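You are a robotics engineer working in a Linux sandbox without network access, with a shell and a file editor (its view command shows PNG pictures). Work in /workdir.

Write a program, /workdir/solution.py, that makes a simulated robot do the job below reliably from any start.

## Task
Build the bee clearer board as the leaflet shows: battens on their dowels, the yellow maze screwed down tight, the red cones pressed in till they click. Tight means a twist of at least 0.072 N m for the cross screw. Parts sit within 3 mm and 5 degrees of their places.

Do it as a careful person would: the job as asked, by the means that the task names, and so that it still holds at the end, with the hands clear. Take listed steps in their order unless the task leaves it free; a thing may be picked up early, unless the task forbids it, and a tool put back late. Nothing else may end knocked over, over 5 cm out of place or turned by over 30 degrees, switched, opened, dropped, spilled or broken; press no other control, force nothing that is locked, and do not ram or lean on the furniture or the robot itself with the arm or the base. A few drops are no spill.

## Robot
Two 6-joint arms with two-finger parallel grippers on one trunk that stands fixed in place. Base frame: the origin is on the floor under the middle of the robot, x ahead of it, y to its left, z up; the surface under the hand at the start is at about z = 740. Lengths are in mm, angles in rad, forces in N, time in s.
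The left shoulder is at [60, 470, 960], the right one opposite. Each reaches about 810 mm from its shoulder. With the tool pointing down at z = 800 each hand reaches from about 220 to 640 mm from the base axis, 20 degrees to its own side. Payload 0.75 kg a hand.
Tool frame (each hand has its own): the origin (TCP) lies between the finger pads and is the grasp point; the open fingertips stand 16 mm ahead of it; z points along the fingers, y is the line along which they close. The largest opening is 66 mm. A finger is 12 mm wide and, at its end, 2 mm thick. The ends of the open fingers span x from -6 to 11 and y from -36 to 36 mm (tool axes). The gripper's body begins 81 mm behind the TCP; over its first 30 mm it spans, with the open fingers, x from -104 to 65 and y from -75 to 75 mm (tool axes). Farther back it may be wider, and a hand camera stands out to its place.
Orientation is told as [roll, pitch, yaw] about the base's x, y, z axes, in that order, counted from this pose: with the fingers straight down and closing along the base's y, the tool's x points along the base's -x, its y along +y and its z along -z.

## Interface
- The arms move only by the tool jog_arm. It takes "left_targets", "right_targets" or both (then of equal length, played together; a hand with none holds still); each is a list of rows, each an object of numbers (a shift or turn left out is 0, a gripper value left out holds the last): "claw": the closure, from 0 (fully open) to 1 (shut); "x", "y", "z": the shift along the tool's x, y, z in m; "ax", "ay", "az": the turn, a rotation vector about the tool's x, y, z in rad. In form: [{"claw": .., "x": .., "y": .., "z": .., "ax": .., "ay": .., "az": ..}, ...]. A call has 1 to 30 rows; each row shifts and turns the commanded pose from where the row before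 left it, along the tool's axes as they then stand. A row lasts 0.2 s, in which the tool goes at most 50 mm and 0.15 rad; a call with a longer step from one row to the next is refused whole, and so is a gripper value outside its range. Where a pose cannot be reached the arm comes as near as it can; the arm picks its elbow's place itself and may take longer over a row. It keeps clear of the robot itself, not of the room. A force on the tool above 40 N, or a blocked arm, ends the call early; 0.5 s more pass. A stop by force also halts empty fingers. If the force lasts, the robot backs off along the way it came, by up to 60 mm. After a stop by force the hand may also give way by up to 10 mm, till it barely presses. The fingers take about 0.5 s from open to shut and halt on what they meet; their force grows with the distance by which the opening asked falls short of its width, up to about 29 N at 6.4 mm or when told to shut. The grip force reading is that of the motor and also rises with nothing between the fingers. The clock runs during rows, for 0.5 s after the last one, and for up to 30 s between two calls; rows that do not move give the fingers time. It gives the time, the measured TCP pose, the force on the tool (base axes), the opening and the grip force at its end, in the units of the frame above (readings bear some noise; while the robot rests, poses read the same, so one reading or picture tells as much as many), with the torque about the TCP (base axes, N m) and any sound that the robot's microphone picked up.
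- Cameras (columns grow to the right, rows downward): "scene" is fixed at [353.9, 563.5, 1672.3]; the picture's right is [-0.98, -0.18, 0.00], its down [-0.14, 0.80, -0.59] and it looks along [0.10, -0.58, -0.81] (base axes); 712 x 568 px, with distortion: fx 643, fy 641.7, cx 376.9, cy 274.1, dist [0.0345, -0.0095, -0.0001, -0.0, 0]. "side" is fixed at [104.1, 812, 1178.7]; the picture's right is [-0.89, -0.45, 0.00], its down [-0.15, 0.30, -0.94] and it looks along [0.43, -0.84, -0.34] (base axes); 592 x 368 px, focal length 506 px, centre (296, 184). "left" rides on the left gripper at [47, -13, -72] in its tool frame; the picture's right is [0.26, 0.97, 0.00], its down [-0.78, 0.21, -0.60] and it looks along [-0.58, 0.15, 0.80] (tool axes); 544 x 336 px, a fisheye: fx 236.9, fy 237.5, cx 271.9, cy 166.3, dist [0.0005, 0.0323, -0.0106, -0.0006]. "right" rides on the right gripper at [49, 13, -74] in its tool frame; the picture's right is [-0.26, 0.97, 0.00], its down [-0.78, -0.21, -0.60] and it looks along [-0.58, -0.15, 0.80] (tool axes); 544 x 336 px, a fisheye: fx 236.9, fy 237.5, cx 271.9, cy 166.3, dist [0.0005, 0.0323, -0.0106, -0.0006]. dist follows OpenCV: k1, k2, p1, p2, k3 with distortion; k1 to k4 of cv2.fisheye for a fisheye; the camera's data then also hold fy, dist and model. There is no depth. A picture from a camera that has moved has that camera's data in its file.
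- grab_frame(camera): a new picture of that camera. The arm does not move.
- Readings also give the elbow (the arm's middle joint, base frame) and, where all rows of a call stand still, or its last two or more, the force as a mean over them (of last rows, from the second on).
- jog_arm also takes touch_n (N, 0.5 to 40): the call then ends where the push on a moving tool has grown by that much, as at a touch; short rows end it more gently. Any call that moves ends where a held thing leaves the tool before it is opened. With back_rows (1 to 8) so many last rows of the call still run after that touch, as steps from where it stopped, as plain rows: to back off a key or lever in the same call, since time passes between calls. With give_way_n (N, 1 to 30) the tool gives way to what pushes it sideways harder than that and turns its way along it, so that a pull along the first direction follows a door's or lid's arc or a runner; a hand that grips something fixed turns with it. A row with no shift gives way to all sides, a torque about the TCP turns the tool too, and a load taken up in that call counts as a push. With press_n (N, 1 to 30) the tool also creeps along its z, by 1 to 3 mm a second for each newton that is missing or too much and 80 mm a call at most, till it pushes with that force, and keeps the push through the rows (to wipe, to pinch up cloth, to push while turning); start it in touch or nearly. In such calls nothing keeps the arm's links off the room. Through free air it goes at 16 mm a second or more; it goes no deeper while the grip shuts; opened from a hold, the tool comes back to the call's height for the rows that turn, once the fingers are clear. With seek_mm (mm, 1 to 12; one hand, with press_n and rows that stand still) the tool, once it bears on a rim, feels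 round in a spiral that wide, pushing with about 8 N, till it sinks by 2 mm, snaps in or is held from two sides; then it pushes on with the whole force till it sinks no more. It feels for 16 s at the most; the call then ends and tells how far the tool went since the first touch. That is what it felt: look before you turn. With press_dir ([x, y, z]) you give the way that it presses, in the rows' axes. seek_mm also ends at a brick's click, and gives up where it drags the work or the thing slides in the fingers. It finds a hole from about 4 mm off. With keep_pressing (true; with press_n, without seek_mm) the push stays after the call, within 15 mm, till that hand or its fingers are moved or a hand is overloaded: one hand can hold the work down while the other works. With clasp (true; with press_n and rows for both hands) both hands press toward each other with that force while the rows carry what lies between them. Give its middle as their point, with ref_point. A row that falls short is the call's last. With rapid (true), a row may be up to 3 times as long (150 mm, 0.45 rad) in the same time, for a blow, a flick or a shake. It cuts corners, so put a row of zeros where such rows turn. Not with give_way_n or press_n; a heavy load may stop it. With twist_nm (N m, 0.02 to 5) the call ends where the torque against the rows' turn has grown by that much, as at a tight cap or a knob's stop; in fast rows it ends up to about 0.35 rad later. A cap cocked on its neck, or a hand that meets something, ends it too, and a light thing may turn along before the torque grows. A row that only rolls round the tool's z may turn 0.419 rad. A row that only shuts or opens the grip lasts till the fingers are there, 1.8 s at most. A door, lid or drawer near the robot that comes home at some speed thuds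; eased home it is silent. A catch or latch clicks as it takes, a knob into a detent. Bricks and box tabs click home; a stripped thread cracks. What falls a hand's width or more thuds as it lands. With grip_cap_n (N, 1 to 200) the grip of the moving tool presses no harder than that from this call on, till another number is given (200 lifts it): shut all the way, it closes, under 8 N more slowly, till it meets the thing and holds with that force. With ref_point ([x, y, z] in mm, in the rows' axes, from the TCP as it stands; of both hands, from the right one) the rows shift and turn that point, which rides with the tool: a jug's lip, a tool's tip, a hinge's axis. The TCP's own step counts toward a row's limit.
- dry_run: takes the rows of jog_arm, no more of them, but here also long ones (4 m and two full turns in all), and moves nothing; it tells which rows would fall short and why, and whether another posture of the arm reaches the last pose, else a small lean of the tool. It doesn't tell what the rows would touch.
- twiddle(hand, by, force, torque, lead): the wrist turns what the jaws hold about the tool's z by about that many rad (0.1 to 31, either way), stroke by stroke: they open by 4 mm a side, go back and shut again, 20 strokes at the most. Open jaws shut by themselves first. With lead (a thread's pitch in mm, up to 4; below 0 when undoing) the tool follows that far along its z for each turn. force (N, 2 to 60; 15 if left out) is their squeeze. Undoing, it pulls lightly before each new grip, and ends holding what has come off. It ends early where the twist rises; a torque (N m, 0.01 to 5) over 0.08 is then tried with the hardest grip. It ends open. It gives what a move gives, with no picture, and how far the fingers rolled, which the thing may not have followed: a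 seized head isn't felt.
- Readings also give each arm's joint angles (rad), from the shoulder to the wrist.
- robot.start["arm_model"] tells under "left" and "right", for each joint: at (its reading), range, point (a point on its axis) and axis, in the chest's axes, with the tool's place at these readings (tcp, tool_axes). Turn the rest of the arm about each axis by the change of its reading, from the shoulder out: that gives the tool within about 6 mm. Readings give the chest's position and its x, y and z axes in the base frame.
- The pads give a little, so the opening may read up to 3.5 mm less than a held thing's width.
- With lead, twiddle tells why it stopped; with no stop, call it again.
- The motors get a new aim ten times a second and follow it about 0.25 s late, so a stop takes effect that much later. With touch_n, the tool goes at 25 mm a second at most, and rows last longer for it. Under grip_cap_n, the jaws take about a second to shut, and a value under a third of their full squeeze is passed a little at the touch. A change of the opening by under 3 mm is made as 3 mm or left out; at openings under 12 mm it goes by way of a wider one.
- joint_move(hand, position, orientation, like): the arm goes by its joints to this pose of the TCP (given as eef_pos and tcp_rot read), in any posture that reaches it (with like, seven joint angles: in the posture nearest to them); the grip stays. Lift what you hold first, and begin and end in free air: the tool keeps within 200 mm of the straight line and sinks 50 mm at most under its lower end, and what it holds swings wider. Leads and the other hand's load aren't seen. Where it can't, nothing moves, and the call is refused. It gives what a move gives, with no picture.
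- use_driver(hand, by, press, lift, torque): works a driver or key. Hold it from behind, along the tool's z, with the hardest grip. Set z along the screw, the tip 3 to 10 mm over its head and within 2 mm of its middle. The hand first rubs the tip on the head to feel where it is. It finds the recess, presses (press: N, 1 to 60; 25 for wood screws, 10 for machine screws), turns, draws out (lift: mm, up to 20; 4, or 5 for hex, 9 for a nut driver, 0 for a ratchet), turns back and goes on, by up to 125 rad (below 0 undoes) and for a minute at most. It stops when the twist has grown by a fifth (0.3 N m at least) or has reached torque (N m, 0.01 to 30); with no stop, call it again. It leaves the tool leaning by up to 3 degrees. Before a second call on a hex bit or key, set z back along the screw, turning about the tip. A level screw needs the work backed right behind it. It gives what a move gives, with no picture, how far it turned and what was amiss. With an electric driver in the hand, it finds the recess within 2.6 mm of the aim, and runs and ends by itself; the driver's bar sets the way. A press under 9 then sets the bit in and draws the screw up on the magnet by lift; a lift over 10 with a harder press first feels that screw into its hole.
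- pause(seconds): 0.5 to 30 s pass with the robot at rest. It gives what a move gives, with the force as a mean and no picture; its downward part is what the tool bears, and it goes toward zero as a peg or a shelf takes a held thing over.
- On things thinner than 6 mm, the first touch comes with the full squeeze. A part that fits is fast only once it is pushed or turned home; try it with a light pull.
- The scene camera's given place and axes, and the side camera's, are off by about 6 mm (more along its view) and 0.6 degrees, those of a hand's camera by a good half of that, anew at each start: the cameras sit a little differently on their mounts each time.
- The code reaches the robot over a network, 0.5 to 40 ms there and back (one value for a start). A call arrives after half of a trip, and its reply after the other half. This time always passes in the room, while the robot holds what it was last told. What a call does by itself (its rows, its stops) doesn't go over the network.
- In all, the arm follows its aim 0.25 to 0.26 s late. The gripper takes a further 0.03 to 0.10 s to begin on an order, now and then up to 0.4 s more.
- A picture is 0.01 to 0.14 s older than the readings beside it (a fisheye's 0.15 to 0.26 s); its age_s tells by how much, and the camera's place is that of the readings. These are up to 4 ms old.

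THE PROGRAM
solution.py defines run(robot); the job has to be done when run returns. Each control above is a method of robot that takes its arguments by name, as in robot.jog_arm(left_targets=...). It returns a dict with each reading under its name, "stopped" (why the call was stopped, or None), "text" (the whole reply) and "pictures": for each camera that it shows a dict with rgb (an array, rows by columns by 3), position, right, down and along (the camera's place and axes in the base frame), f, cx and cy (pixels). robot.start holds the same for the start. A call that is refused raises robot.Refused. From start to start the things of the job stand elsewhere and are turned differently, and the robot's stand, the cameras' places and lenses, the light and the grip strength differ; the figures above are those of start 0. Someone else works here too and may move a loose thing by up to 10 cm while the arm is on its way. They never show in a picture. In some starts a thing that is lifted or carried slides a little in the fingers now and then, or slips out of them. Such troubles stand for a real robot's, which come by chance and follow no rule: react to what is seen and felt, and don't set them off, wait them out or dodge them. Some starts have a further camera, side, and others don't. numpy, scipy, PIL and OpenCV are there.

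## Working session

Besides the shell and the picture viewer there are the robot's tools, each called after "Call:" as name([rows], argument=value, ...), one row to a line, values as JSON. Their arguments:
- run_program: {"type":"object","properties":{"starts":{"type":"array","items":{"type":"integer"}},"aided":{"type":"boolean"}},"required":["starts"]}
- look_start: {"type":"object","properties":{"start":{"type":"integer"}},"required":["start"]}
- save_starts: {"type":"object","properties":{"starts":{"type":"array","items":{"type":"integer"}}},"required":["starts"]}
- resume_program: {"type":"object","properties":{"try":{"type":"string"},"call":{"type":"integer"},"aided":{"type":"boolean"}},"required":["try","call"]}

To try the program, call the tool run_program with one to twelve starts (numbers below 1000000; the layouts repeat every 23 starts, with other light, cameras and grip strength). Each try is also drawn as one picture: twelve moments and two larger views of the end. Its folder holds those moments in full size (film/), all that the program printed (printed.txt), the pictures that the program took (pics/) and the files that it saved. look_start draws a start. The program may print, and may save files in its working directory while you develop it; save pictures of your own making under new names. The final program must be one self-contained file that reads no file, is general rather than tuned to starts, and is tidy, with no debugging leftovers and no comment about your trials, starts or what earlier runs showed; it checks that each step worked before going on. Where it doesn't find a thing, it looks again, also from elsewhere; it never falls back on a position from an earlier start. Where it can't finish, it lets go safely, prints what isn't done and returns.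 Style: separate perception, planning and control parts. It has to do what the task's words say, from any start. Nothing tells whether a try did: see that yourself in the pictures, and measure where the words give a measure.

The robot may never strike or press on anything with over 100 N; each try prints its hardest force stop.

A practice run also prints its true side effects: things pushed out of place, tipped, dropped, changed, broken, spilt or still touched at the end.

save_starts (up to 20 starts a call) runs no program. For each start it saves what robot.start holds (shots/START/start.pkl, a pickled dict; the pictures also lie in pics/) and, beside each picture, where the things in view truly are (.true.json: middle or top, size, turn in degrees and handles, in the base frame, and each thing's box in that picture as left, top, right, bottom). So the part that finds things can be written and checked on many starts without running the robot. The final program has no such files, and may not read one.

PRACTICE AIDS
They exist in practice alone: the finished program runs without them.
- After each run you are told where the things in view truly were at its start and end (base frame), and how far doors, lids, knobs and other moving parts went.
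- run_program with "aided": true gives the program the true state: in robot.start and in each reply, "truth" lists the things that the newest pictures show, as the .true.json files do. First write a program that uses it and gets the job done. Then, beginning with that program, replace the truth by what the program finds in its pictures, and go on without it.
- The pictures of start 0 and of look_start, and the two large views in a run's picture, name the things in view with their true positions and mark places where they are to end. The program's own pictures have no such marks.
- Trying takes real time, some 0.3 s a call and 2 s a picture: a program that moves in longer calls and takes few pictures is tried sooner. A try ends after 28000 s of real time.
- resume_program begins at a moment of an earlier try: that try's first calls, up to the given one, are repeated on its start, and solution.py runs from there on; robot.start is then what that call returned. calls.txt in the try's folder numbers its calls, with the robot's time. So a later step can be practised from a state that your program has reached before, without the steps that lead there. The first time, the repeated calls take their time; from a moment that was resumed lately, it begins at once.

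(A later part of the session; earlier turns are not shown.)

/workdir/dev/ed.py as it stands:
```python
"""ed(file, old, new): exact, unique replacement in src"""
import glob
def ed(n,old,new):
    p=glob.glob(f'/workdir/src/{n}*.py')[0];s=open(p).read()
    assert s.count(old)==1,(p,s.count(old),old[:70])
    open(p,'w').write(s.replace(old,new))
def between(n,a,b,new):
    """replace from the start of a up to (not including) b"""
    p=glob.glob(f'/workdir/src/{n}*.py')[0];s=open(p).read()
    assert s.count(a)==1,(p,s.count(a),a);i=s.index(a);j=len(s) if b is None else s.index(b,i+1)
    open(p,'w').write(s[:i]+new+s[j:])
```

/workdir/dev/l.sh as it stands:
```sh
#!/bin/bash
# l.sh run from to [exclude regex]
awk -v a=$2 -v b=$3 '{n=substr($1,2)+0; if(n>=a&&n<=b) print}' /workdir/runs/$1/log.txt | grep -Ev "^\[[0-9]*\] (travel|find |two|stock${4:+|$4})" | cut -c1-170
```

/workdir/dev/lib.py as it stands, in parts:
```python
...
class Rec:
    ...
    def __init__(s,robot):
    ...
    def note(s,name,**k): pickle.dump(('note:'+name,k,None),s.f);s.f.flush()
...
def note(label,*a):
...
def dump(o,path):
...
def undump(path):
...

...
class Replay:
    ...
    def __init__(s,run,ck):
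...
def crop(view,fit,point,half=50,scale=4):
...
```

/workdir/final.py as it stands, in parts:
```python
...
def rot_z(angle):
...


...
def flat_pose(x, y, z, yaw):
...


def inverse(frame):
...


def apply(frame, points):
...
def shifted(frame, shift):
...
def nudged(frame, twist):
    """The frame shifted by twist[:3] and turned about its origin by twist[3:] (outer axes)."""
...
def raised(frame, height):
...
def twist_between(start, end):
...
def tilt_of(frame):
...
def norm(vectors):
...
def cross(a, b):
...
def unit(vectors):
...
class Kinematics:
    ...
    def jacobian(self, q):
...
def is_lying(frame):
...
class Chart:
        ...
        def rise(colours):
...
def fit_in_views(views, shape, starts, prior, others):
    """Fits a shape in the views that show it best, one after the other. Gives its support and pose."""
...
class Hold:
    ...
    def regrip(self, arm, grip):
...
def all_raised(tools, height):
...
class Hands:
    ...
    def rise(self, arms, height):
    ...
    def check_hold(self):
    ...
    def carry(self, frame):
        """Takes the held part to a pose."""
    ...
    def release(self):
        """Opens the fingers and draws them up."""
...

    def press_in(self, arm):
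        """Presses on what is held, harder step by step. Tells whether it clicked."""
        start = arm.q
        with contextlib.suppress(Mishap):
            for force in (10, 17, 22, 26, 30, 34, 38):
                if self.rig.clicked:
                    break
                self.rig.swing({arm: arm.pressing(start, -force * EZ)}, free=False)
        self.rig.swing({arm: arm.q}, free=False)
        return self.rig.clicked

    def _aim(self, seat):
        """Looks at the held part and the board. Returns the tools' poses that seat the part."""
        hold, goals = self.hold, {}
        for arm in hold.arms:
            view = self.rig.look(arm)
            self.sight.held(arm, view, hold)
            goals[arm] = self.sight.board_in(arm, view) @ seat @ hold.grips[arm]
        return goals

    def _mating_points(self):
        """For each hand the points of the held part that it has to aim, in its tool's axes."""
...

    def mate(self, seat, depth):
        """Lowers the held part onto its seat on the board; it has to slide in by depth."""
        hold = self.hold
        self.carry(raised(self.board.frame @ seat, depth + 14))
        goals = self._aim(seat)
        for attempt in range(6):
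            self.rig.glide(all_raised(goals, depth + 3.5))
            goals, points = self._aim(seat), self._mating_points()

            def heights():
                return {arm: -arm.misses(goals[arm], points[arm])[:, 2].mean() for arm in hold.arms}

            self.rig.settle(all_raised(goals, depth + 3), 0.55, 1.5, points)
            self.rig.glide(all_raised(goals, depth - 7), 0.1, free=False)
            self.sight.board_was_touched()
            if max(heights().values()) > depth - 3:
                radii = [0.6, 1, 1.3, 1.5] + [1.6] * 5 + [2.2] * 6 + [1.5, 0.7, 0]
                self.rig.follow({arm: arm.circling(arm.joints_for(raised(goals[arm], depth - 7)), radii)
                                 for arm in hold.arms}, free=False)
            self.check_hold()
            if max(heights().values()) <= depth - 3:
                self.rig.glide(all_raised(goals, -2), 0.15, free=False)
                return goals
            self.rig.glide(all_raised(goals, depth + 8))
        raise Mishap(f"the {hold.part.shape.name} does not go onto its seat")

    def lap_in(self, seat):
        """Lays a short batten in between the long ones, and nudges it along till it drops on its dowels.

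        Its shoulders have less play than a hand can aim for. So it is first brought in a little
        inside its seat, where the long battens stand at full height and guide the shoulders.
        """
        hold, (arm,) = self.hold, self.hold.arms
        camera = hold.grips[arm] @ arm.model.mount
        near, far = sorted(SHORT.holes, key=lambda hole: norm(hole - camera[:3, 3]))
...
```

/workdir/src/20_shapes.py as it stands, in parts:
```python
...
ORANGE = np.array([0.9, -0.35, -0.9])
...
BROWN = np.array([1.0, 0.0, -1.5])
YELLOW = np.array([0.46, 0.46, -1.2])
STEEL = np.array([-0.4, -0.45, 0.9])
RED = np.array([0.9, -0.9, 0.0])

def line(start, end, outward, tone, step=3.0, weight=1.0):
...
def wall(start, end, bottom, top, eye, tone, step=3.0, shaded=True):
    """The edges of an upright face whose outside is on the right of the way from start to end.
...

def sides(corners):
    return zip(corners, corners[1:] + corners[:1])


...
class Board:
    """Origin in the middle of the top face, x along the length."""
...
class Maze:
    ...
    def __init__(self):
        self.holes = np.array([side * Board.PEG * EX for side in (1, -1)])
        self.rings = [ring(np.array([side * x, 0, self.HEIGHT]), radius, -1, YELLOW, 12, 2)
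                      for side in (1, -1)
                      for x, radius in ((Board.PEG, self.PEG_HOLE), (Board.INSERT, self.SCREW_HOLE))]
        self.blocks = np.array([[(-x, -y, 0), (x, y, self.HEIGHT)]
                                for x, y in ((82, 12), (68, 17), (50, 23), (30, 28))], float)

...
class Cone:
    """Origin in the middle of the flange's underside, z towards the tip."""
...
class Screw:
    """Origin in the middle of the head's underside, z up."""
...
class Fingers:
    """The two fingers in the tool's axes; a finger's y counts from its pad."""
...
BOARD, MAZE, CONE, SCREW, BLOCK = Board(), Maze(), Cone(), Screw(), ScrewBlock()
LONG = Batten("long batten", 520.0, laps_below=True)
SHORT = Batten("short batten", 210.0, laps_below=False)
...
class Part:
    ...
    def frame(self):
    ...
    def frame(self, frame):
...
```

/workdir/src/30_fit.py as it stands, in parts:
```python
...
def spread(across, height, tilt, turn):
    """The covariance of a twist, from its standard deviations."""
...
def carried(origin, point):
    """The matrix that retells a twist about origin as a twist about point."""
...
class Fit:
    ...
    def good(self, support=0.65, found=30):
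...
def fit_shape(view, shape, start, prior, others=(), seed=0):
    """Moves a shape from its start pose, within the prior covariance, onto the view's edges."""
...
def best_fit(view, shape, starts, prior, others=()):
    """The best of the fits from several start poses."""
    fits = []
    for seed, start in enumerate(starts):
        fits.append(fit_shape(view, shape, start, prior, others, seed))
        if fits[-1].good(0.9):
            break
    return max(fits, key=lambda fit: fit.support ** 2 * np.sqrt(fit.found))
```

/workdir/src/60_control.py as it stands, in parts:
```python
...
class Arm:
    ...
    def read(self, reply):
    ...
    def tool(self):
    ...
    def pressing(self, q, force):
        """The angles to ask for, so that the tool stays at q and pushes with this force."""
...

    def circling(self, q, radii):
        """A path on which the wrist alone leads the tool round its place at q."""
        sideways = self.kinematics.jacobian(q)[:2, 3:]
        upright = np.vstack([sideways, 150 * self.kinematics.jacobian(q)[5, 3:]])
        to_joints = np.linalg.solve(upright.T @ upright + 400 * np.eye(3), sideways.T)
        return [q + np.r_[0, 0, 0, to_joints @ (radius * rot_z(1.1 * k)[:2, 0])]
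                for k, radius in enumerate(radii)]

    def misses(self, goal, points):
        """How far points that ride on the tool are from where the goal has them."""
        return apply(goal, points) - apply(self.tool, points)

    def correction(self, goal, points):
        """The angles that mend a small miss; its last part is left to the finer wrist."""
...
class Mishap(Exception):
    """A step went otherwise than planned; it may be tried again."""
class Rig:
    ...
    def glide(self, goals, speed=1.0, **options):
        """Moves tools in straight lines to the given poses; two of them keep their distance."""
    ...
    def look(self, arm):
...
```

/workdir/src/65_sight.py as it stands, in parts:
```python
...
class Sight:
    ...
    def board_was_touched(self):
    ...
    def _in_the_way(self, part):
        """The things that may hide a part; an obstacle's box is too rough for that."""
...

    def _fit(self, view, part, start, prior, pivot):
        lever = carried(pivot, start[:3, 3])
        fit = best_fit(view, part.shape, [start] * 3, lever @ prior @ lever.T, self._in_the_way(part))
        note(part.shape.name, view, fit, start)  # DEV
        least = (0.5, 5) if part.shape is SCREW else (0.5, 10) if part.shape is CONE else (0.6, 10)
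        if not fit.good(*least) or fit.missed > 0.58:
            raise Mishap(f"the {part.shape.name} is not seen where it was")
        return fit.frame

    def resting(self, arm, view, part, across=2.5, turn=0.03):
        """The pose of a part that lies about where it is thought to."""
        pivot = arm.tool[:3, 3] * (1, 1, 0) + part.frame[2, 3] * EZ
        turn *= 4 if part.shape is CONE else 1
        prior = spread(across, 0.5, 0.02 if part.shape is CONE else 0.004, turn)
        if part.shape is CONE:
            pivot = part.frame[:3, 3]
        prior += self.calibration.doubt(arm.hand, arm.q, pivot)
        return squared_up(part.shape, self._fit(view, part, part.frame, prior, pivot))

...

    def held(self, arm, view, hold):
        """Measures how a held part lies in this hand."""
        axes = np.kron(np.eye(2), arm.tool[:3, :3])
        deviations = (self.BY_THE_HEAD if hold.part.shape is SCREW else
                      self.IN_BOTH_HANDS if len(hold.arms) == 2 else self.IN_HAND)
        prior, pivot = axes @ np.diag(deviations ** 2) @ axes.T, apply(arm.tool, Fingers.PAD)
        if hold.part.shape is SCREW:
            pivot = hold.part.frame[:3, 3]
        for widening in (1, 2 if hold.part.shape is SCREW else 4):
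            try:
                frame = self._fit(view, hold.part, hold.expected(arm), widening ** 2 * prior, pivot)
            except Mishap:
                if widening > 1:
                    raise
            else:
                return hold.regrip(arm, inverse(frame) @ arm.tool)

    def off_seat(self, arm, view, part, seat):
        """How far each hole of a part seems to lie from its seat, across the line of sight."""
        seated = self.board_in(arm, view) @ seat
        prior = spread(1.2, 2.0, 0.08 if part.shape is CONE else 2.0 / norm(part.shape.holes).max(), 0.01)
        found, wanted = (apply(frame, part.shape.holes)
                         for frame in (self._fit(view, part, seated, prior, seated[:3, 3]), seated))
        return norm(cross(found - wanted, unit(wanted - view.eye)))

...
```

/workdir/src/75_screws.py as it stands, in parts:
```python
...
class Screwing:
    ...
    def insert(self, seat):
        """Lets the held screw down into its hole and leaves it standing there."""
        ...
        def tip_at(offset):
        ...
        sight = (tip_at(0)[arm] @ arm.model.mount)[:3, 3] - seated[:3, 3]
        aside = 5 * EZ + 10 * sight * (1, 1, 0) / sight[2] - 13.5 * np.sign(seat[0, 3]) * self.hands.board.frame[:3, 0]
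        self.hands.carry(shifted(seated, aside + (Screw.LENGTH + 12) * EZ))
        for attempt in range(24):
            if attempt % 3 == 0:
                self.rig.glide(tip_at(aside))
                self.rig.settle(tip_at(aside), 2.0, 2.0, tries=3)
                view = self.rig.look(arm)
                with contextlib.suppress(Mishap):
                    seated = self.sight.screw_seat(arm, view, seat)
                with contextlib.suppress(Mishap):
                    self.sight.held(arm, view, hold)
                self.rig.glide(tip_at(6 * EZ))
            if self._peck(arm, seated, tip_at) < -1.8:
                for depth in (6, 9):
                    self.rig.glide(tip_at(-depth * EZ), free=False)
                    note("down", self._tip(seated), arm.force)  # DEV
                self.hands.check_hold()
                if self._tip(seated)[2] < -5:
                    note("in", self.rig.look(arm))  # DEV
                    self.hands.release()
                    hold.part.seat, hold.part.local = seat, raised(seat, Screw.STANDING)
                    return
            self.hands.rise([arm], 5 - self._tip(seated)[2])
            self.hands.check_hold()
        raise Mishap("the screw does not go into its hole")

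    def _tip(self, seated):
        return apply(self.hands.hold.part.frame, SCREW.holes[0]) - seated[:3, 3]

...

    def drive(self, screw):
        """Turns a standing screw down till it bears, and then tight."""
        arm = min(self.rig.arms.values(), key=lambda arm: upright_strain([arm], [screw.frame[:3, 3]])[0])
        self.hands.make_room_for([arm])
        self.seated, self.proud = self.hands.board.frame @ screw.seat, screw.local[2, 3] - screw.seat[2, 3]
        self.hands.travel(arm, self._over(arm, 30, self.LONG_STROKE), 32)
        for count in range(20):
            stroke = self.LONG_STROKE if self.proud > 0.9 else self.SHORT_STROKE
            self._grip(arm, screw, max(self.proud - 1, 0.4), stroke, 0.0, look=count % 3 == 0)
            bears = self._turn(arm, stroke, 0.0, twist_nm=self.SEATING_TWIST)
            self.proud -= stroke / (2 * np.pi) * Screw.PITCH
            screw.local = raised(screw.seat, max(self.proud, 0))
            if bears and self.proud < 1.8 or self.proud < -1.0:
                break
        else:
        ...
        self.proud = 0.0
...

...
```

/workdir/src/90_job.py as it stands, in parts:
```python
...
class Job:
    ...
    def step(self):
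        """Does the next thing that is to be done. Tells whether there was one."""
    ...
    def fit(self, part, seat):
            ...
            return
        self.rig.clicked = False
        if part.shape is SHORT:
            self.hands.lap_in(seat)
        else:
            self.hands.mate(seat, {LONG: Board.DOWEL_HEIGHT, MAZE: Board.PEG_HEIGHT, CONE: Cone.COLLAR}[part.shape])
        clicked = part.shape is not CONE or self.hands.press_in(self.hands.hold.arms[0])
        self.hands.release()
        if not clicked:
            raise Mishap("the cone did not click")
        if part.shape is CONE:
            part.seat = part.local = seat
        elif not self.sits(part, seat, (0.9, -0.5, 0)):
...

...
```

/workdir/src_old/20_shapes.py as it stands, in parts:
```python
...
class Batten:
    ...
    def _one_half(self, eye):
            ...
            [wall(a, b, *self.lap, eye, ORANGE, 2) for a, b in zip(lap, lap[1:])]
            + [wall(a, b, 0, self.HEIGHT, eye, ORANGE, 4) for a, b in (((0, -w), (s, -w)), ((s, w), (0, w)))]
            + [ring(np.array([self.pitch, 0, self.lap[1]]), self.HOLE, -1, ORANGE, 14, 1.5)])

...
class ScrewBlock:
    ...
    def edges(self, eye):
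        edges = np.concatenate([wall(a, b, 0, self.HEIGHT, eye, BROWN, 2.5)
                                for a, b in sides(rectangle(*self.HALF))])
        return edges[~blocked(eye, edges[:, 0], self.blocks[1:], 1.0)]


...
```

```bash
cd /workdir && cat >> dev/lib.py <<'EOF'
def cases(shape,held=None,runs='*'):
    for p in sorted(glob.glob(f'/workdir/data/{runs}.ck')):
        seen=set()
        for c in undump(p)[0]:
            if c['shape'] is shape and held in (None,c['held']) and c['n'] not in seen:
                seen.add(c['n']);c['view'].rgb=c['view'].rgb.astype(np.float32);c['run']=p.split('start')[-1][:-3];yield c
def refit(c,prior=None,n=3):
    lever=carried(c['pivot'],c['start'][:3,3]);p=c['prior'] if prior is None else prior
    return best_fit(c['view'],c['shape'],[c['start']]*n,lever@p@lever.T,c['others'])
EOF
cat > /tmp/w/r.py <<'EOF'
import sys;sys.path.insert(0,'/workdir/dev')
import lib
from lib import *
C=list(cases(CONE));R0=RED.copy()
tones=[R0,[0.5,-1.1,0],[0.65,-1.1,0],[0.5,-0.8,-0.3]]
res=[]
for t in tones:
    lib.RED=np.array(t);res.append([refit(c) for c in C])
for held in (False,True):
  for lying in (False,True):
    I=[i for i,c in enumerate(C) if c['held']==held and is_lying(c['start'])==lying]
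    print(held,lying,len(I),[np.percentile([r[i].support for i in I],[0,15,50]) for r in res])
for i,c in enumerate(C):
    if c['held'] and tilt_of(c['start'])<0.15 and i%2:
        print(c['run'],c['n'],*['%.2f %s'%(r[i].support,(apply(r[i].frame,CONE.holes[0])-apply(c['start'],CONE.holes[0]))@c['tool'][:3,:3]) for r in res[:3]])
EOF
python /tmp/w/r.py
```

```text
False False 16 [array([0.04, 0.93, 0.99]), array([0.  , 0.95, 1.  ]), array([0.  , 0.97, 1.  ]), array([0.  , 0.95, 1.  ])]
False True 20 [array([0.92, 0.93, 0.97]), array([0.85, 0.91, 0.96]), array([0.9 , 0.93, 0.98]), array([0.84, 0.9 , 0.96])]
True False 51 [array([0.3 , 0.58, 0.74]), array([0.57, 0.83, 0.94]), array([0.56, 0.81, 0.94]), array([0.59, 0.83, 0.94])]
True True 9 [array([0.85, 0.95, 0.97]), array([0.96, 0.97, 1.  ]), array([0.94, 0.98, 0.99]), array([0.96, 0.97, 1.  ])]
47 594 0.46 [0.11 0.02 0.5 ] 0.87 [0.2  0.08 0.1 ] 0.83 [ 0.19  0.05 -0.  ]
47 601 0.63 [-0.69 -0.01 -0.42] 0.75 [ 1.3   0.08 -0.45] 0.75 [ 1.27  0.11 -0.45]
47 653 0.93 [ 1.79 -0.35 -1.19] 0.90 [ 1.6  -0.4  -1.14] 0.91 [ 1.66 -0.39 -1.12]
51 587 0.74 [ 0.07 -0.01 -0.21] 0.98 [-0.2   0.24 -0.02] 0.98 [-0.13  0.16 -0.09]
51 620 0.59 [-1.18 -0.47 -0.53] 0.85 [-2.22  0.34 -1.02] 0.79 [-2.16  0.28 -0.99]
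51 656 0.74 [-0.12 -0.26 -0.49] 1.00 [-0.16 -0.31 -0.99] 1.00 [-0.16 -0.31 -0.91]
51 708 0.60 [-0.83  0.48 -0.4 ] 0.87 [-1.8  -0.58  0.57] 0.87 [-1.73 -0.53  0.62]
53 651 0.70 [ 0.05 -0.04 -0.47] 1.00 [-0.95 -0.75  1.02] 0.95 [-0.76 -0.64  0.88]
53 669 0.79 [ 0.    0.06 -0.97] 0.99 [-0.53 -0.44 -0.52] 0.98 [-0.41 -0.35 -0.52]
53 715 0.65 [-0.53  0.15  0.32] 0.79 [-0.39  0.33 -0.6 ] 0.86 [-0.35  0.29 -0.5 ]
53 782 0.85 [-0.09 -0.05  0.52] 1.00 [-0.1  -0.15  1.03] 0.98 [-0.11 -0.13  0.95]
53 813 0.45 [-0.44 -0.28  0.58] 0.86 [-1.01  0.3   0.01] 0.86 [-1.03  0.3   0.02]
53 826 0.70 [-0.2   0.17  1.03] 0.90 [ 1.31 -0.67 -1.63] 1.00 [ 1.53 -0.67 -0.47]
53 842 0.74 [ 0.11 -0.02 -0.98] 0.85 [ 0.27 -0.07 -0.84] 0.87 [ 0.24 -0.06 -0.83]
53 858 0.74 [-0.18  0.05  0.39] 1.00 [ 1.44 -0.66 -0.7 ] 0.80 [ 0.24 -0.09 -0.06]
53 906 0.77 [0.26 0.19 0.09] 1.00 [ 0.05  0.33 -0.11] 1.00 [ 0.07  0.32 -0.04]
58 538 0.84 [-1.35 -0.14  2.27] 1.00 [-1.77  0.35  2.19] 0.98 [-1.7   0.29  2.24]
58 588 0.91 [ 0.08 -0.28  1.83] 1.00 [-0.22 -0.27  0.53] 1.00 [-0.15 -0.26  0.68]
58 626 0.47 [-0.97  0.05  1.16] 0.78 [-1.9  -0.63  0.91] 0.73 [-1.61 -0.42  1.02]
58 670 0.82 [ 1.23 -0.11  4.82] 0.98 [ 1.01 -0.25  4.55] 0.99 [ 1.07 -0.22  4.64]
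```

```bash
cd /workdir && sed -i 's/^RED = .*/RED = np.array([0.6, -1.1, 0.0])/' src/20_shapes.py && cat > /tmp/w/r.py <<'EOF'
import sys;sys.path.insert(0,'/workdir/dev')
import lib
from lib import *
import collections
out=collections.defaultdict(list);S=[]
for sh in (LONG,SHORT,MAZE,SCREW):
  for c in cases(sh,True):
    f=refit(c);P=apply(c['tool'],Fingers.PAD);d=(apply(f.frame@inverse(c['start']),P)-P)@c['tool'][:3,:3];r=twist_between(c['start'],f.frame)[3:]@c['tool'][:3,:3]
    if sh is SCREW: S.append(c)
    if f.support<0.7 or norm(d)>2.2 or norm(r)>0.05: out[c['run']].append('%s@%d %.2f %s %s'%(sh.name[:5],c['n'],f.support,d.round(1),(r*1000).round()))
for k,v in out.items(): print(k,*v,sep='\n   ')
dump(S,'/tmp/w/S.ck')
EOF
python /tmp/w/r.py
```

```text
47
   long @121 0.99 [1.2 0.8 2.3] [-15.  -3.   7.]
   screw@268 0.08 [0.1 0.  0. ] [-1. -2.  0.]
   screw@291 0.79 [-0.8 -0.1 -0.1] [ 9. 60. -0.]
53
   long @54 0.92 [ 0.8 -0.1  6.2] [-15.  -4.   4.]
   long @89 0.99 [1.2 0.4 2.1] [-15.  -2.  14.]
   long @124 0.96 [-0.1  0.1 -2.3] [-13.   2.   1.]
   maze@295 0.81 [-1.7 -0.2  1.6] [-0.  1. -6.]
51
   short@191 0.89 [-0.6 -0.3 -2.7] [-37.  -3.  -4.]
   screw@271 1.00 [-2.3 -0.1 -0.3] [-9. -6.  0.]
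49
   screw@254 0.13 [ 0.1 -0.3 -0. ] [ 7.  4. -0.]
   screw@275 0.15 [ 0.4 -0.4  0. ] [ 9. 19. -0.]
   screw@299 0.14 [ 0.1 -0.4 -0. ] [10.  7. -0.]
   screw@323 0.10 [-0.3 -0.  -0. ] [  1. -14.   0.]
   screw@346 0.09 [-0.3 -0.1 -0. ] [  3. -11.  -0.]
   screw@364 0.08 [-0.3 -0.1 -0. ] [  2. -11.   0.]
   screw@383 0.12 [-0.5  0.1 -0. ] [ -1. -20.   0.]
   screw@402 0.03 [ 0.  -0.1 -0. ] [ 3.  1. -0.]
   screw@426 0.00 [-0.  0. -0.] [-0. -1.  0.]
   screw@465 0.61 [ 0.2 -0.5 -0. ] [  9. -18.  -0.]
58
   screw@294 0.66 [-0.8 -0.6 -0.1] [  7. -38.  -0.]
```

```bash
cd /workdir && cat > /tmp/w/r.py <<'EOF'
import sys;sys.path.insert(0,'/workdir/dev')
import lib
from lib import *
S=undump('/tmp/w/S.ck');ims=[]
for c in S:
    if (c['run'],c['n']) not in (('47',268),('49',254),('49',299),('49',402),('49',465),('58',294)): continue
    T=c['tool'][:3,:3];t0=time.time()
    starts=[nudged(c['start'],np.r_[T@(x,0,z),T@(0,a,0)]) for x in (0,-3,3,-6,6) for z in (0,3) for a in (0,-0.25,0.25)]
    ax=np.kron(np.eye(2),T);prior=ax@np.diag(np.array([1.2,0.6,1.2,0.04,0.1,0.001])**2)@ax.T
    fs=sorted([fit_shape(c['view'],SCREW,s,prior,c['others']) for s in starts],key=lambda f:-f.support**2*np.sqrt(f.found))
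    print(c['run'],c['n'],'%.1fs'%(time.time()-t0))
    for f in fs[:3]:
        tw=twist_between(c['start'],f.frame);print('  %.2f %d'%(f.support,f.found),tw[:3]@T,(tw[3:]@T*1000).round(),'tip',(apply(f.frame,SCREW.holes[0])-apply(c['start'],SCREW.holes[0])))
    ims.append(crop(c['view'],fs[0],apply(c['start'],(0,0,-8)),33,4))
cv2.imwrite('/workdir/v/a.png',np.hstack(ims))
EOF
python /tmp/w/r.py
```

```text
47 268 1.9s
  0.90 25 [-3.33 -0.25 -0.35] [ 54. -29.   0.] tip [3.45 1.86 0.62]
  0.90 24 [-2.46 -0.08 -1.65] [ 55. -48.  -0.] tip [2.88 1.51 1.87]
  0.90 24 [-2.28 -0.04 -1.92] [ 55. -56.  -7.] tip [2.8  1.47 2.13]
49 254 1.6s
  1.00 30 [ 6.38  0.14 -0.84] [18. -3. -2.] tip [-4.59  4.41 -0.51]
  1.00 30 [ 6.25  0.1  -0.61] [18.  3. -0.] tip [-4.55  4.34 -0.71]
  1.00 30 [ 6.11  0.06 -0.37] [17.  8.  2.] tip [-4.51  4.25 -0.91]
49 299 1.7s
  0.98 30 [ 6.37  0.19 -0.69] [23. -8. -3.] tip [-4.58  4.25 -0.62]
  0.98 29 [ 6.24  0.15 -0.47] [22. -3. -0.] tip [-4.53  4.17 -0.81]
  0.98 29 [ 6.12  0.12 -0.26] [23.  3.  3.] tip [-4.5   4.1  -0.99]
49 402 1.7s
  1.00 31 [ 5.85 -0.15  0.19] [52. 79.  0.] tip [-5.59  4.26 -1.31]
  1.00 31 [ 5.7  -0.21  0.46] [51. 87.  6.] tip [-5.55  4.18 -1.53]
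  1.00 31 [ 5.46 -0.27  1.  ] [50. 88.  0.] tip [-5.37  3.9  -2.01]
49 465 1.2s
  0.71 19 [-0.03 -0.58  2.08] [ 25. -75.  -3.] tip [ 1.67 -0.97 -1.99]
  0.72 18 [ 1.54 -0.3  -1.1 ] [ 22. -92.  -0.] tip [-0.25 -0.65  0.83]
  0.71 18 [ 0.91 -0.41 -0.12] [ 22. -76.  -0.] tip [ 0.3  -0.75 -0.03]
58 294 1.6s
  0.71 19 [-3.27 -0.72 -0.63] [ -2. 173.  -0.] tip [ 0.22 -0.7   1.74]
  0.70 18 [-3.33 -0.83  0.4 ] [ -0. 135.  -0.] tip [ 1.15 -0.83  0.67]
  0.67 18 [-3.89 -0.95  1.93] [  4. 137.   1.] tip [ 2.08 -1.   -0.64]
```

View /workdir/v/a.png

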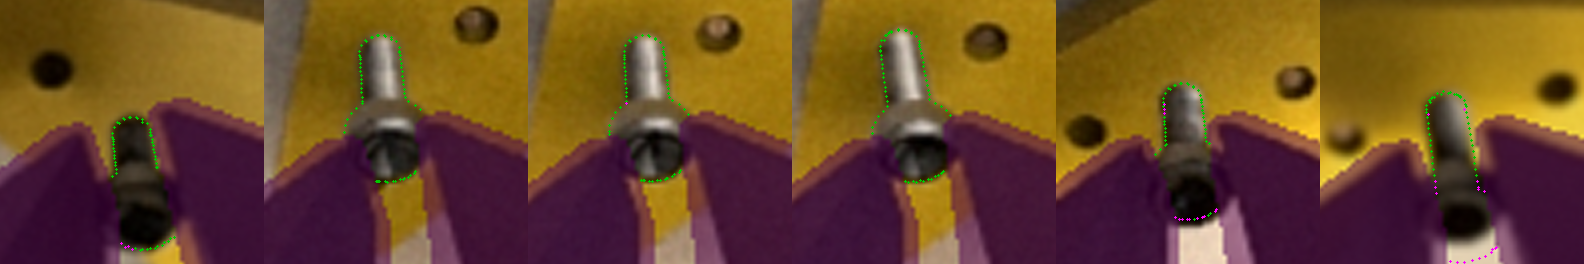

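```bash
cd /workdir && grep -n "wall(" src/*.py; sed -n '/^class Board/,/^class Maze/p;/^class ScrewBlock/,/^class Lump/p' src/20_shapes.py
```

```text
src/20_shapes.py:36:def wall(start, end, bottom, top, eye, tone, step=3.0, shaded=True):
src/20_shapes.py:122:            [wall(a, b, 0, 0, np.zeros(3), PALE, 4) for a, b in sides(rectangle(*self.HALF))]
src/20_shapes.py:154:            [wall(a, b, *self.lap, eye, ORANGE, 2, shaded=False) for a, b in zip(lap, lap[1:])]
src/20_shapes.py:155:            + [wall(a, b, 0, self.HEIGHT, eye, ORANGE, 4, shaded=False)
src/20_shapes.py:182:        return np.concatenate([wall(a, b, 0, self.HEIGHT, eye, YELLOW) for a, b in sides(self.CORNERS)]
src/20_shapes.py:226:        edges = np.concatenate([wall(a, b, 0, self.HEIGHT, eye, BROWN, 2.5, shaded=False)
class Board:
    """Origin in the middle of the top face, x along the length."""

    name = "board"
    HALF, THICK = np.array([260.0, 105.0]), 9.0
    DOWEL, DOWEL_HEIGHT = np.array([250.0, 95.0]), 17.0
    PEG, PEG_HEIGHT, INSERT = 42.0, 7.0, 70.0
    CONE_HOLES = [(x, y) for x in (170.0, -170.0) for y in (38.0, -38.0)]

    def __init__(self):
        self.dowels = [np.array([sx * self.DOWEL[0], sy * self.DOWEL[1], 0])
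                       for sx in (1, -1) for sy in (1, -1)]
        self.pegs = [side * self.PEG * EX for side in (1, -1)]
        self.flat = np.concatenate(
            [wall(a, b, 0, 0, np.zeros(3), PALE, 4) for a, b in sides(rectangle(*self.HALF))]
            + [ring(np.zeros(3), 14.0, -1, PALE)]
            + [ring(np.array([x, y, 0]), 13.0, -1, PALE) for x, y in self.CONE_HOLES]
            + [ring(side * self.INSERT * EX, 5.0, 1, -EZ, 12) for side in (1, -1)])
        self.blocks = np.array(
            [[(*-self.HALF, -self.THICK), (*self.HALF, 0)]]
            + [[at - (3, 3, 0), at + (3, 3, self.DOWEL_HEIGHT)] for at in self.dowels]
            + [[at - (2.5, 2.5, 0), at + (2.5, 2.5, self.PEG_HEIGHT)] for at in self.pegs])

    def edges(self, eye):
        return self.flat[~blocked(eye, self.flat[:, 0], self.blocks[1:], 0.5)]


class Batten:
    """Origin in the middle of the underside, x along the length; each end is halved."""

    WIDTH, HEIGHT, LAP, HOLE = 20.0, 18.0, 20.4, 3.2
    GRIPPED = (14, 22)

    def __init__(self, name, length, laps_below):
        self.name, self.half, self.pitch = name, length / 2, length / 2 - 10
        self.shoulder, w, h = self.half - self.LAP, self.WIDTH / 2, self.HEIGHT
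        self.lap = (0, h / 2) if laps_below else (h / 2, h)
        self.holes = np.array([(side * self.pitch, 0, self.lap[0]) for side in (1, -1)])
        self.blocks = np.array([[(-self.shoulder, -w, 0), (self.shoulder, w, h)],
                                [(self.shoulder, -w, self.lap[0]), (self.half, w, self.lap[1])],
                                [(-self.half, -w, self.lap[0]), (-self.shoulder, w, self.lap[1])]])

    def _one_half(self, eye):
        w, s, e = self.WIDTH / 2, self.shoulder, self.half
        lap = [(s, -w), (e, -w), (e, w), (s, w)]
        return np.concatenate(
            [wall(a, b, *self.lap, eye, ORANGE, 2, shaded=False) for a, b in zip(lap, lap[1:])]
            + [wall(a, b, 0, self.HEIGHT, eye, ORANGE, 4, shaded=False)
               for a, b in (((0, -w), (s, -w)), ((s, w), (0, w)))]
            + [ring(np.array([self.pitch, 0, self.lap[1]]), self.HOLE, -1, LIT, 14)])

    def edges(self, eye):
        turn = pose(axes=rot_z(np.pi))
        edges = np.concatenate([self._one_half(eye), moved_edges(turn, self._one_half(apply(turn, eye)))])
        return edges[~blocked(eye, edges[:, 0], self.blocks, -0.3)]


class Maze:
class ScrewBlock:
    """The block that the screws stand in. Origin in the middle of its underside."""

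    name = "screw block"
    HALF, HEIGHT = (42.0, 13.0), 12.0
    SCREWS = [np.array([x, 0, 20.0]) for x in (22.0, -22.0)]
    SCREW_BLOCKS = np.array([[at - (4, 4, 8), at + (4, 4, 4)] for at in SCREWS])
    blocks = np.array([[(-42, -13, 0), (42, 13, HEIGHT)]])

    def edges(self, eye):
        edges = np.concatenate([wall(a, b, 0, self.HEIGHT, eye, BROWN, 2.5, shaded=False)
                                for a, b in sides(rectangle(*self.HALF))])
        return edges[~blocked(eye, edges[:, 0], self.SCREW_BLOCKS, 1.0)]


class Fingers:
    """The two fingers in the tool's axes; a finger's y counts from its pad."""

    TIP, PAD_MIDDLE, WIDEST = 16.0, 2.7, 66.0
    PAD = np.array([PAD_MIDDLE, 0, 10])
    LINES = [((8.68, 3.03, 14), (18.42, 23.3, -34), (1, 0.5, 0.3), 1.8),
             ((-3.26, 0.53, 11), (-23.31, 5.99, -45), (-1, -0.3, 0.3), 2.0),
             ((2, 0, 16), (7.5, 0, 16), (0, -0.3, 1), 0.7)]
    # Convex pieces, each between two rectangles (z, least x, most x, least y, most y).
    PIECES = [((16, -2.5, 8.4, 0, 2.4), (-38, -21, 19.3, 4, 25)),
              ((-38, -21, 20, 4, 25), (-48, -25, 27, 5, 27)),
              ((-48, -25, 27, 5, 27), (-58, -25, 27, 5, 26)),
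              ((-58, -25, 24, 5, 26), (-80, -25, 23, 5, 25))]

    def __init__(self, opening):
        self.opening = opening

    def _on_both(self, points):
        points = np.asarray(points, float) + (0, self.opening / 2, 0)
        return [points, points * (1, -1, 1)]

    def edges(self, eye):
        return np.concatenate([
            line(*ends, np.multiply(outward, (1, side, 1)), DARK, step)
            for start, end, outward, step in self.LINES
            for ends, side in zip(self._on_both([start, end]), (1, -1))])

    def hulls(self, layers=5):
        """Points that span each convex piece of each finger."""
        return [hull for low, high in self.PIECES for hull in self._on_both(
            [(x, y, z) for z, x0, x1, y0, y1 in np.linspace(low, high, layers)
             for x in np.linspace(x0, x1, 3) for y in (y0, y1)])]


BOARD, MAZE, CONE, SCREW, BLOCK = Board(), Maze(), Cone(), Screw(), ScrewBlock()
LONG = Batten("long batten", 520.0, laps_below=True)
SHORT = Batten("short batten", 210.0, laps_below=False)


Slot = collections.namedtuple("Slot", "name shape seats")       # seats: alike poses in the board's axes
SLOTS = (
    [Slot(f"{side} long batten", LONG, [pose((0, y, 0))])
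     for side, y in (("near", Board.DOWEL[1]), ("far", -Board.DOWEL[1]))]
    + [Slot(f"{side} short batten", SHORT, [flat_pose(x, 0, 0, yaw) for yaw in deg([90, -90])])
       for side, x in (("left", Board.DOWEL[0]), ("right", -Board.DOWEL[0]))]
    + [Slot("maze", MAZE, [flat_pose(0, 0, 0, yaw) for yaw in circle(2)])]
    + [Slot(f"{side} screw", SCREW, [flat_pose(x, 0, Maze.HEIGHT, yaw) for yaw in circle(24)])
       for side, x in (("left", Board.INSERT), ("right", -Board.INSERT))]
    + [Slot(f"cone {number + 1}", CONE, [flat_pose(x, y, 0, yaw) for yaw in circle(12)])
       for number, (x, y) in enumerate(Board.CONE_HOLES)])


class Lump:
```

```bash
cd /workdir/dev && python - <<'EOF'
from ed import *
# maze tones
between('20','def wall(','def sides','''def wall(start, end, bottom, top, eye, tone, step=3.0, brow=None):
    """The edges of an upright face whose outside is on the right of the way from start to end.

    A face that is turned to the eye shows its foot, and also its brow if that has a tone.
    """
    outward = cross(unit(np.array([*end, 0.0]) - (*start, 0)), EZ)
    facing = (eye - (*start, 0)) @ outward > 0
    shown = [(top, tone)] if not facing else [(bottom, tone)] + [(top, brow)] * (brow is not None)
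    return np.concatenate([line((*start, z), (*end, z), outward, own, step, 1 / len(shown)) for z, own in shown])


''')
import re
p='/workdir/src/20_shapes.py';s=open(p).read()
s=s.replace(', shaded=False','').replace('YELLOW = np.array([0.46, 0.46, -1.2])\n','YELLOW = np.array([0.46, 0.46, -1.2])\nBRIGHT_YELLOW = np.array([0.5, 0.6, -0.5])\n')
s=s.replace('radius, -1, YELLOW, 12, 2)','radius, -1, BRIGHT_YELLOW, 12, 2)')
s=s.replace('''        return np.concatenate([wall(a, b, 0, self.HEIGHT, eye, YELLOW) for a, b in sides(self.CORNERS)]
                              + self.rings)''','''        return np.concatenate([wall(a, b, 0, self.HEIGHT, eye, YELLOW, brow=BRIGHT_YELLOW)
                               for a, b in sides(self.CORNERS)] + self.rings)''')
s=s.replace('''[wall(a, b, 0, self.HEIGHT, eye, ORANGE, 4)
               for a, b in''','''[wall(a, b, 0, self.HEIGHT, eye, ORANGE, 4) for a, b in''').replace('''BROWN, 2.5)
                                for a, b''','''BROWN, 2.5) for a, b''')
open(p,'w').write(s)
ed('30','        if fits[-1].good(0.9):','        if fits[-1].good(0.9, 20) and fits[-1].missed < 0.4:')
# in-hand
between('65','    def _fit(self','    def resting','''    def _best(self, view, part, starts, prior, pivot):
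        lever = carried(pivot, starts[0][:3, 3])
        fit = best_fit(view, part.shape, starts, lever @ prior @ lever.T, self._in_the_way(part))
        note(part.shape.name, view, fit, starts[0])  # DEV
        return fit

    @staticmethod
    def _convinces(fit, shape):
        least = (0.5, 5) if shape is SCREW else (0.6, 10)
        return fit.good(*least) and fit.missed < 0.58

    def _fit(self, view, part, start, prior, pivot):
        fit = self._best(view, part, [start] * 3, prior, pivot)
        if not self._convinces(fit, part.shape):
            raise Mishap(f"the {part.shape.name} is not seen where it was")
        return fit.frame

''')
between('65','    def held(self','    def off_seat','''    def held(self, arm, view, hold):
        """Measures how a held part lies in this hand; it may have slid or swung between the pads."""
        part, expected, axes = hold.part, hold.expected(arm), np.kron(np.eye(2), arm.tool[:3, :3])
        deviations = (self.BY_THE_HEAD if part.shape is SCREW else
                      self.IN_BOTH_HANDS if len(hold.arms) == 2 else self.IN_HAND)
        prior = axes @ np.diag(deviations ** 2) @ axes.T
        pivot = expected[:3, 3] if part.shape is SCREW else apply(arm.tool, Fingers.PAD)
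        fit = self._best(view, part, [expected] * 3, prior, pivot)
        if fit.support < 0.8 or not self._convinces(fit, part.shape):
            slides = [axes @ (x * deviations[0], 0, z, 0, swing * deviations[4], 0)
                      for swing in (0, -7, 7) for z in (0, 4, -4) for x in (0, -4.5, 4.5, -9, 9)]
            starts = [nudged(expected, carried(pivot, expected[:3, 3]) @ slide) for slide in slides]
            other = self._best(view, part, starts, 5 * prior, pivot)
            if other.support > fit.support + 0.12 or other.support > 0.75 and not self._convinces(fit, part.shape):
                fit = other
        if self._convinces(fit, part.shape):
            hold.regrip(arm, inverse(fit.frame) @ arm.tool)

''')
# peck / mate
between('60','    def circling','    def misses','')
between('70','    def press_in','    def _aim','''    def _press_in(self, arm):
        """Presses on what is held, harder step by step. Tells whether it clicked."""
        start = arm.q
        with contextlib.suppress(Mishap):
            for force in (12, 17, 22, 26, 30, 34, 38):
                if self.rig.clicked:
                    break
                self.rig.swing({arm: arm.pressing(start, -force * EZ)}, free=False)
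                note("press", force, arm.tool[:3, 3], arm.force, self.rig.clicked)  # DEV
        self.rig.swing({arm: arm.q}, free=False)
        return self.rig.clicked

''')
between('70','    def mate(self','    def lap_in','''    def _offsets(self, goals):
        """For each hand where its mating points are, counted from where the goals have them."""
        return {arm: -arm.misses(goals[arm], points) for arm, points in self._mating_points().items()}

    def height_over(self, goals):
        return max(offsets[:, 2].mean() for offsets in self._offsets(goals).values())

    def peck(self, mouths, attempt):
        """Dips the held part into its holes by the shoulders alone, which keep their line.

        Mouths are the tools' poses at which it just enters. Later attempts aim ever more beside them.
        """
        beside = 0.45 * np.sqrt(max(attempt - 1, 0)) * rot_z(2.4 * attempt)[:, 0]
        mouths, points = {arm: shifted(mouth, beside) for arm, mouth in mouths.items()}, self._mating_points()
        speeds = {arm: carried(arm.tool[:3, 3], apply(arm.tool, own).mean(0))[:3] @ arm.kinematics.jacobian(arm.q)[:, 1]
                  for arm, own in points.items()}
        way = np.mean([speed / speed[2] for speed in speeds.values()], 0)
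        self.rig.glide({arm: shifted(mouth, 2.8 * way) for arm, mouth in mouths.items()})
        for _ in range(5):
            heights = {arm: own[:, 2].mean() for arm, own in self._offsets(mouths).items()
                       if norm(own - own[:, 2:] * way).max() > 0.45 or not 1.2 < own[:, 2].mean() < 4.5}
            if not heights:
                break
            self.rig.swing({arm: arm.correction(shifted(mouths[arm], np.clip(height, 1.8, 4) * way), points[arm])
                            for arm, height in heights.items()})
        before = self._offsets(mouths)
        self.rig.swing({arm: arm.q - np.eye(6)[1] * (own[:, 2].mean() + 3) / speeds[arm][2]
                        for arm, own in before.items()}, free=False)
        note("peck", [own - own[:, 2:] * way for own in before.values()], list(self._offsets(mouths).values()))  # DEV

    def mate(self, seat, depth):
        """Lowers the held part onto its seat on the board; it has to slide in by depth, a cone till it clicks."""
        hold = self.hold
        self.carry(raised(self.board.frame @ seat, depth + 14))
        goals, self.rig.clicked = self._aim(seat), False
        for attempt in range(9):
            self.rig.glide(all_raised(goals, depth + 4))
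            goals = self._aim(seat)
            self.peck(all_raised(goals, depth), attempt)
            self.rig.glide(all_raised(goals, depth - 7), 0.1, free=False)
            note("down", list(self._offsets(goals).values()), [a.force for a in hold.arms])  # DEV
            self.sight.board_was_touched()
            self.check_hold()
            if hold.part.shape is CONE:
                if self.height_over(goals) < depth - 1.3 and self._press_in(hold.arms[0]) or self.rig.clicked:
                    return
            elif self.height_over(goals) < depth - 3:
                self.rig.glide(all_raised(goals, -2), 0.15, free=False)
                note("home", list(self._offsets(goals).values()), [a.force for a in hold.arms])  # DEV
                return
            self.rig.glide(all_raised(goals, depth + 8))
            self.check_hold()
        raise Mishap(f"the {hold.part.shape.name} does not go onto its seat")

''')
between('75','''                with contextlib.suppress(Mishap):
                    self.sight.held''','    def drive','''                self.sight.held(arm, view, hold)
                self.rig.glide(tip_at(6 * EZ))
            self.hands.peck(tip_at(0), attempt)
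            if self.hands.height_over(tip_at(0)) < -1.8:
                for depth in (6, 9):
                    self.rig.glide(tip_at(-depth * EZ), free=False)
                    note("down", self.hands.height_over(tip_at(0)), arm.force)  # DEV
                self.hands.check_hold()
                if self.hands.height_over(tip_at(0)) < -5:
                    note("in", self.rig.look(arm))  # DEV
                    self.hands.release()
                    hold.part.seat, hold.part.local = seat, raised(seat, Screw.STANDING)
                    return
            self.hands.rise([arm], 5 - self.hands.height_over(tip_at(0)))
            self.hands.check_hold()
        raise Mishap("the screw does not go into its hole")

''')
between('90','''        self.rig.clicked = False
''','''        if part.shape is CONE:
            part.seat''','''        if part.shape is SHORT:
            self.hands.lap_in(seat)
        else:
            self.hands.mate(seat, {LONG: Board.DOWEL_HEIGHT, MAZE: Board.PEG_HEIGHT, CONE: Cone.COLLAR}[part.shape])
        self.hands.release()
''')
EOF
cd /workdir; cat > /tmp/w/r.py <<'EOF'
import sys;sys.path.insert(0,'/workdir/dev')
import lib
from lib import *
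C=list(cases(MAZE));B=BRIGHT_YELLOW.copy();res=[]
for t in (YELLOW,B):
    lib.BRIGHT_YELLOW=t;MAZE.__init__();res.append([refit(c) for c in C]);print(len(C),np.percentile([f.support for f in res[-1]],[0,5,20,50]))
D=np.array([apply(b.frame,(70,0,10))-apply(a.frame,(70,0,10)) for a,b in zip(*res)]);print(D.mean(0),D.std(0),np.abs(D).max(0))
for ch in undump('/workdir/data/054_start65.ck')[1]:
    for v in ch['views']: v.rgb=v.rgb.astype(np.float32)
    print(fit_in_views(ch['views'],MAZE,[flat_pose(539.4,-447.3,740,deg(2))],spread(3,0.7,0.003,0.035),[t for t in ch['things'] if not isinstance(t.shape,Lump)])[0])
EOF
python /tmp/w/r.py;  dev/l.sh 054_start53 185 206 "board|CK"
```

```text
89 [0.67 0.78 0.84 0.91]
89 [0.84 0.88 0.95 0.99]
[ 0.03 -0.03  0.01] [0.18 0.18 0.27] [0.7  0.81 1.11]
0.9165269524297455
0.9229621259743442
0.8671825143968199
0.9035239081020064
0.928427718491245
0.8395292463837217
[185] reached (-0.5 -0.3 -0.7 -0.4 -1.0 -4.6)
[186] shut 18.80 32.10
[189] short batten #64 0.92 73 w0.90 (-0.4 -0.2 -0.1 5.4 3.4 -2.5)
[193] over (4.0 -5.4 22.4 3.8 -5.5 31.0) (-0.6 -0.6 0.7)
[194] landed (-1.4 -5.4 8.9 -1.4 -5.7 8.4) (-3.8 -0.7 2.2)
[197] home (1.3 -2.5 1.6 1.3 -3.0 2.1) (0.0 1.0 2.0)
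[201] short batten #67 0.97 134 w0.86 (-0.4 1.2 3.9 -36.9 -37.6 15.5)
[201] sits short batten (0.7 4.8)
[205] MISHAP the short batten does not sit on its seat
```

```bash
cd /workdir && python dev/dry.py 10 16 25 6 8 17
```

```text
10 11s |nlb 0 0 P(393,-116)3 c>l3^ P(393,-116)2 0 3 P(393,-116)2 0 1 |flb 0 0 |lsb Fl0 |rsb s>l4 Fr0 |m !! no maze can be taken where it lies
16 7s |nlb 1 0 P(393,-116)2 0 2 P(393,-116)2 0 1 |flb 0 0 |lsb Fl0 |rsb s>l4 Fr0 |m !! no maze can be taken where it lies
25 3s |nlb 1 0 P(444,-8)7 s>l1 P(444,-8)5 c>l2^ P(444,-8)4 None !! a long batten or its place is out of reach
6 4s |nlb 1 0 P(402,-116)3 s>l1 P(402,-116)2 None !! a long batten or its place is out of reach
8 14s |nlb 0 0 P(460,-8)8 s>l4 P(460,-8)6 0 0 P(460,-8)6 0 0 |flb 0 0 |lsb Fl0 |rsb s>l5 Fr0 |m Fr2 |rs Fr3 |ls Fr3 |c2 c>l1 c>l2 c>l6^ Fl0 |c1 c>l6^ Fl0 |c3 c>r2 |c4 c>r1^ Fr0 |c3 !! no cone can be taken where it lies
17 34s |nlb 0 0 P(469,-8)11 s>l1 P(469,-8)9 3 0 P(469,-8)9 0 0 |flb 0 0 |lsb Fl0 |rsb s>l3 Fr0 |m Fr2 |rs Fr3 |ls Fr3 |c2 c>l2 c>l6^ |c3 c>r1 |c2 |c1 Fl0 |c2 c>l2 c>l6^ |c3 c>r4^ Fr0 |c2 Fl0 |c4 c>r1 c>r2^ Fr0
```

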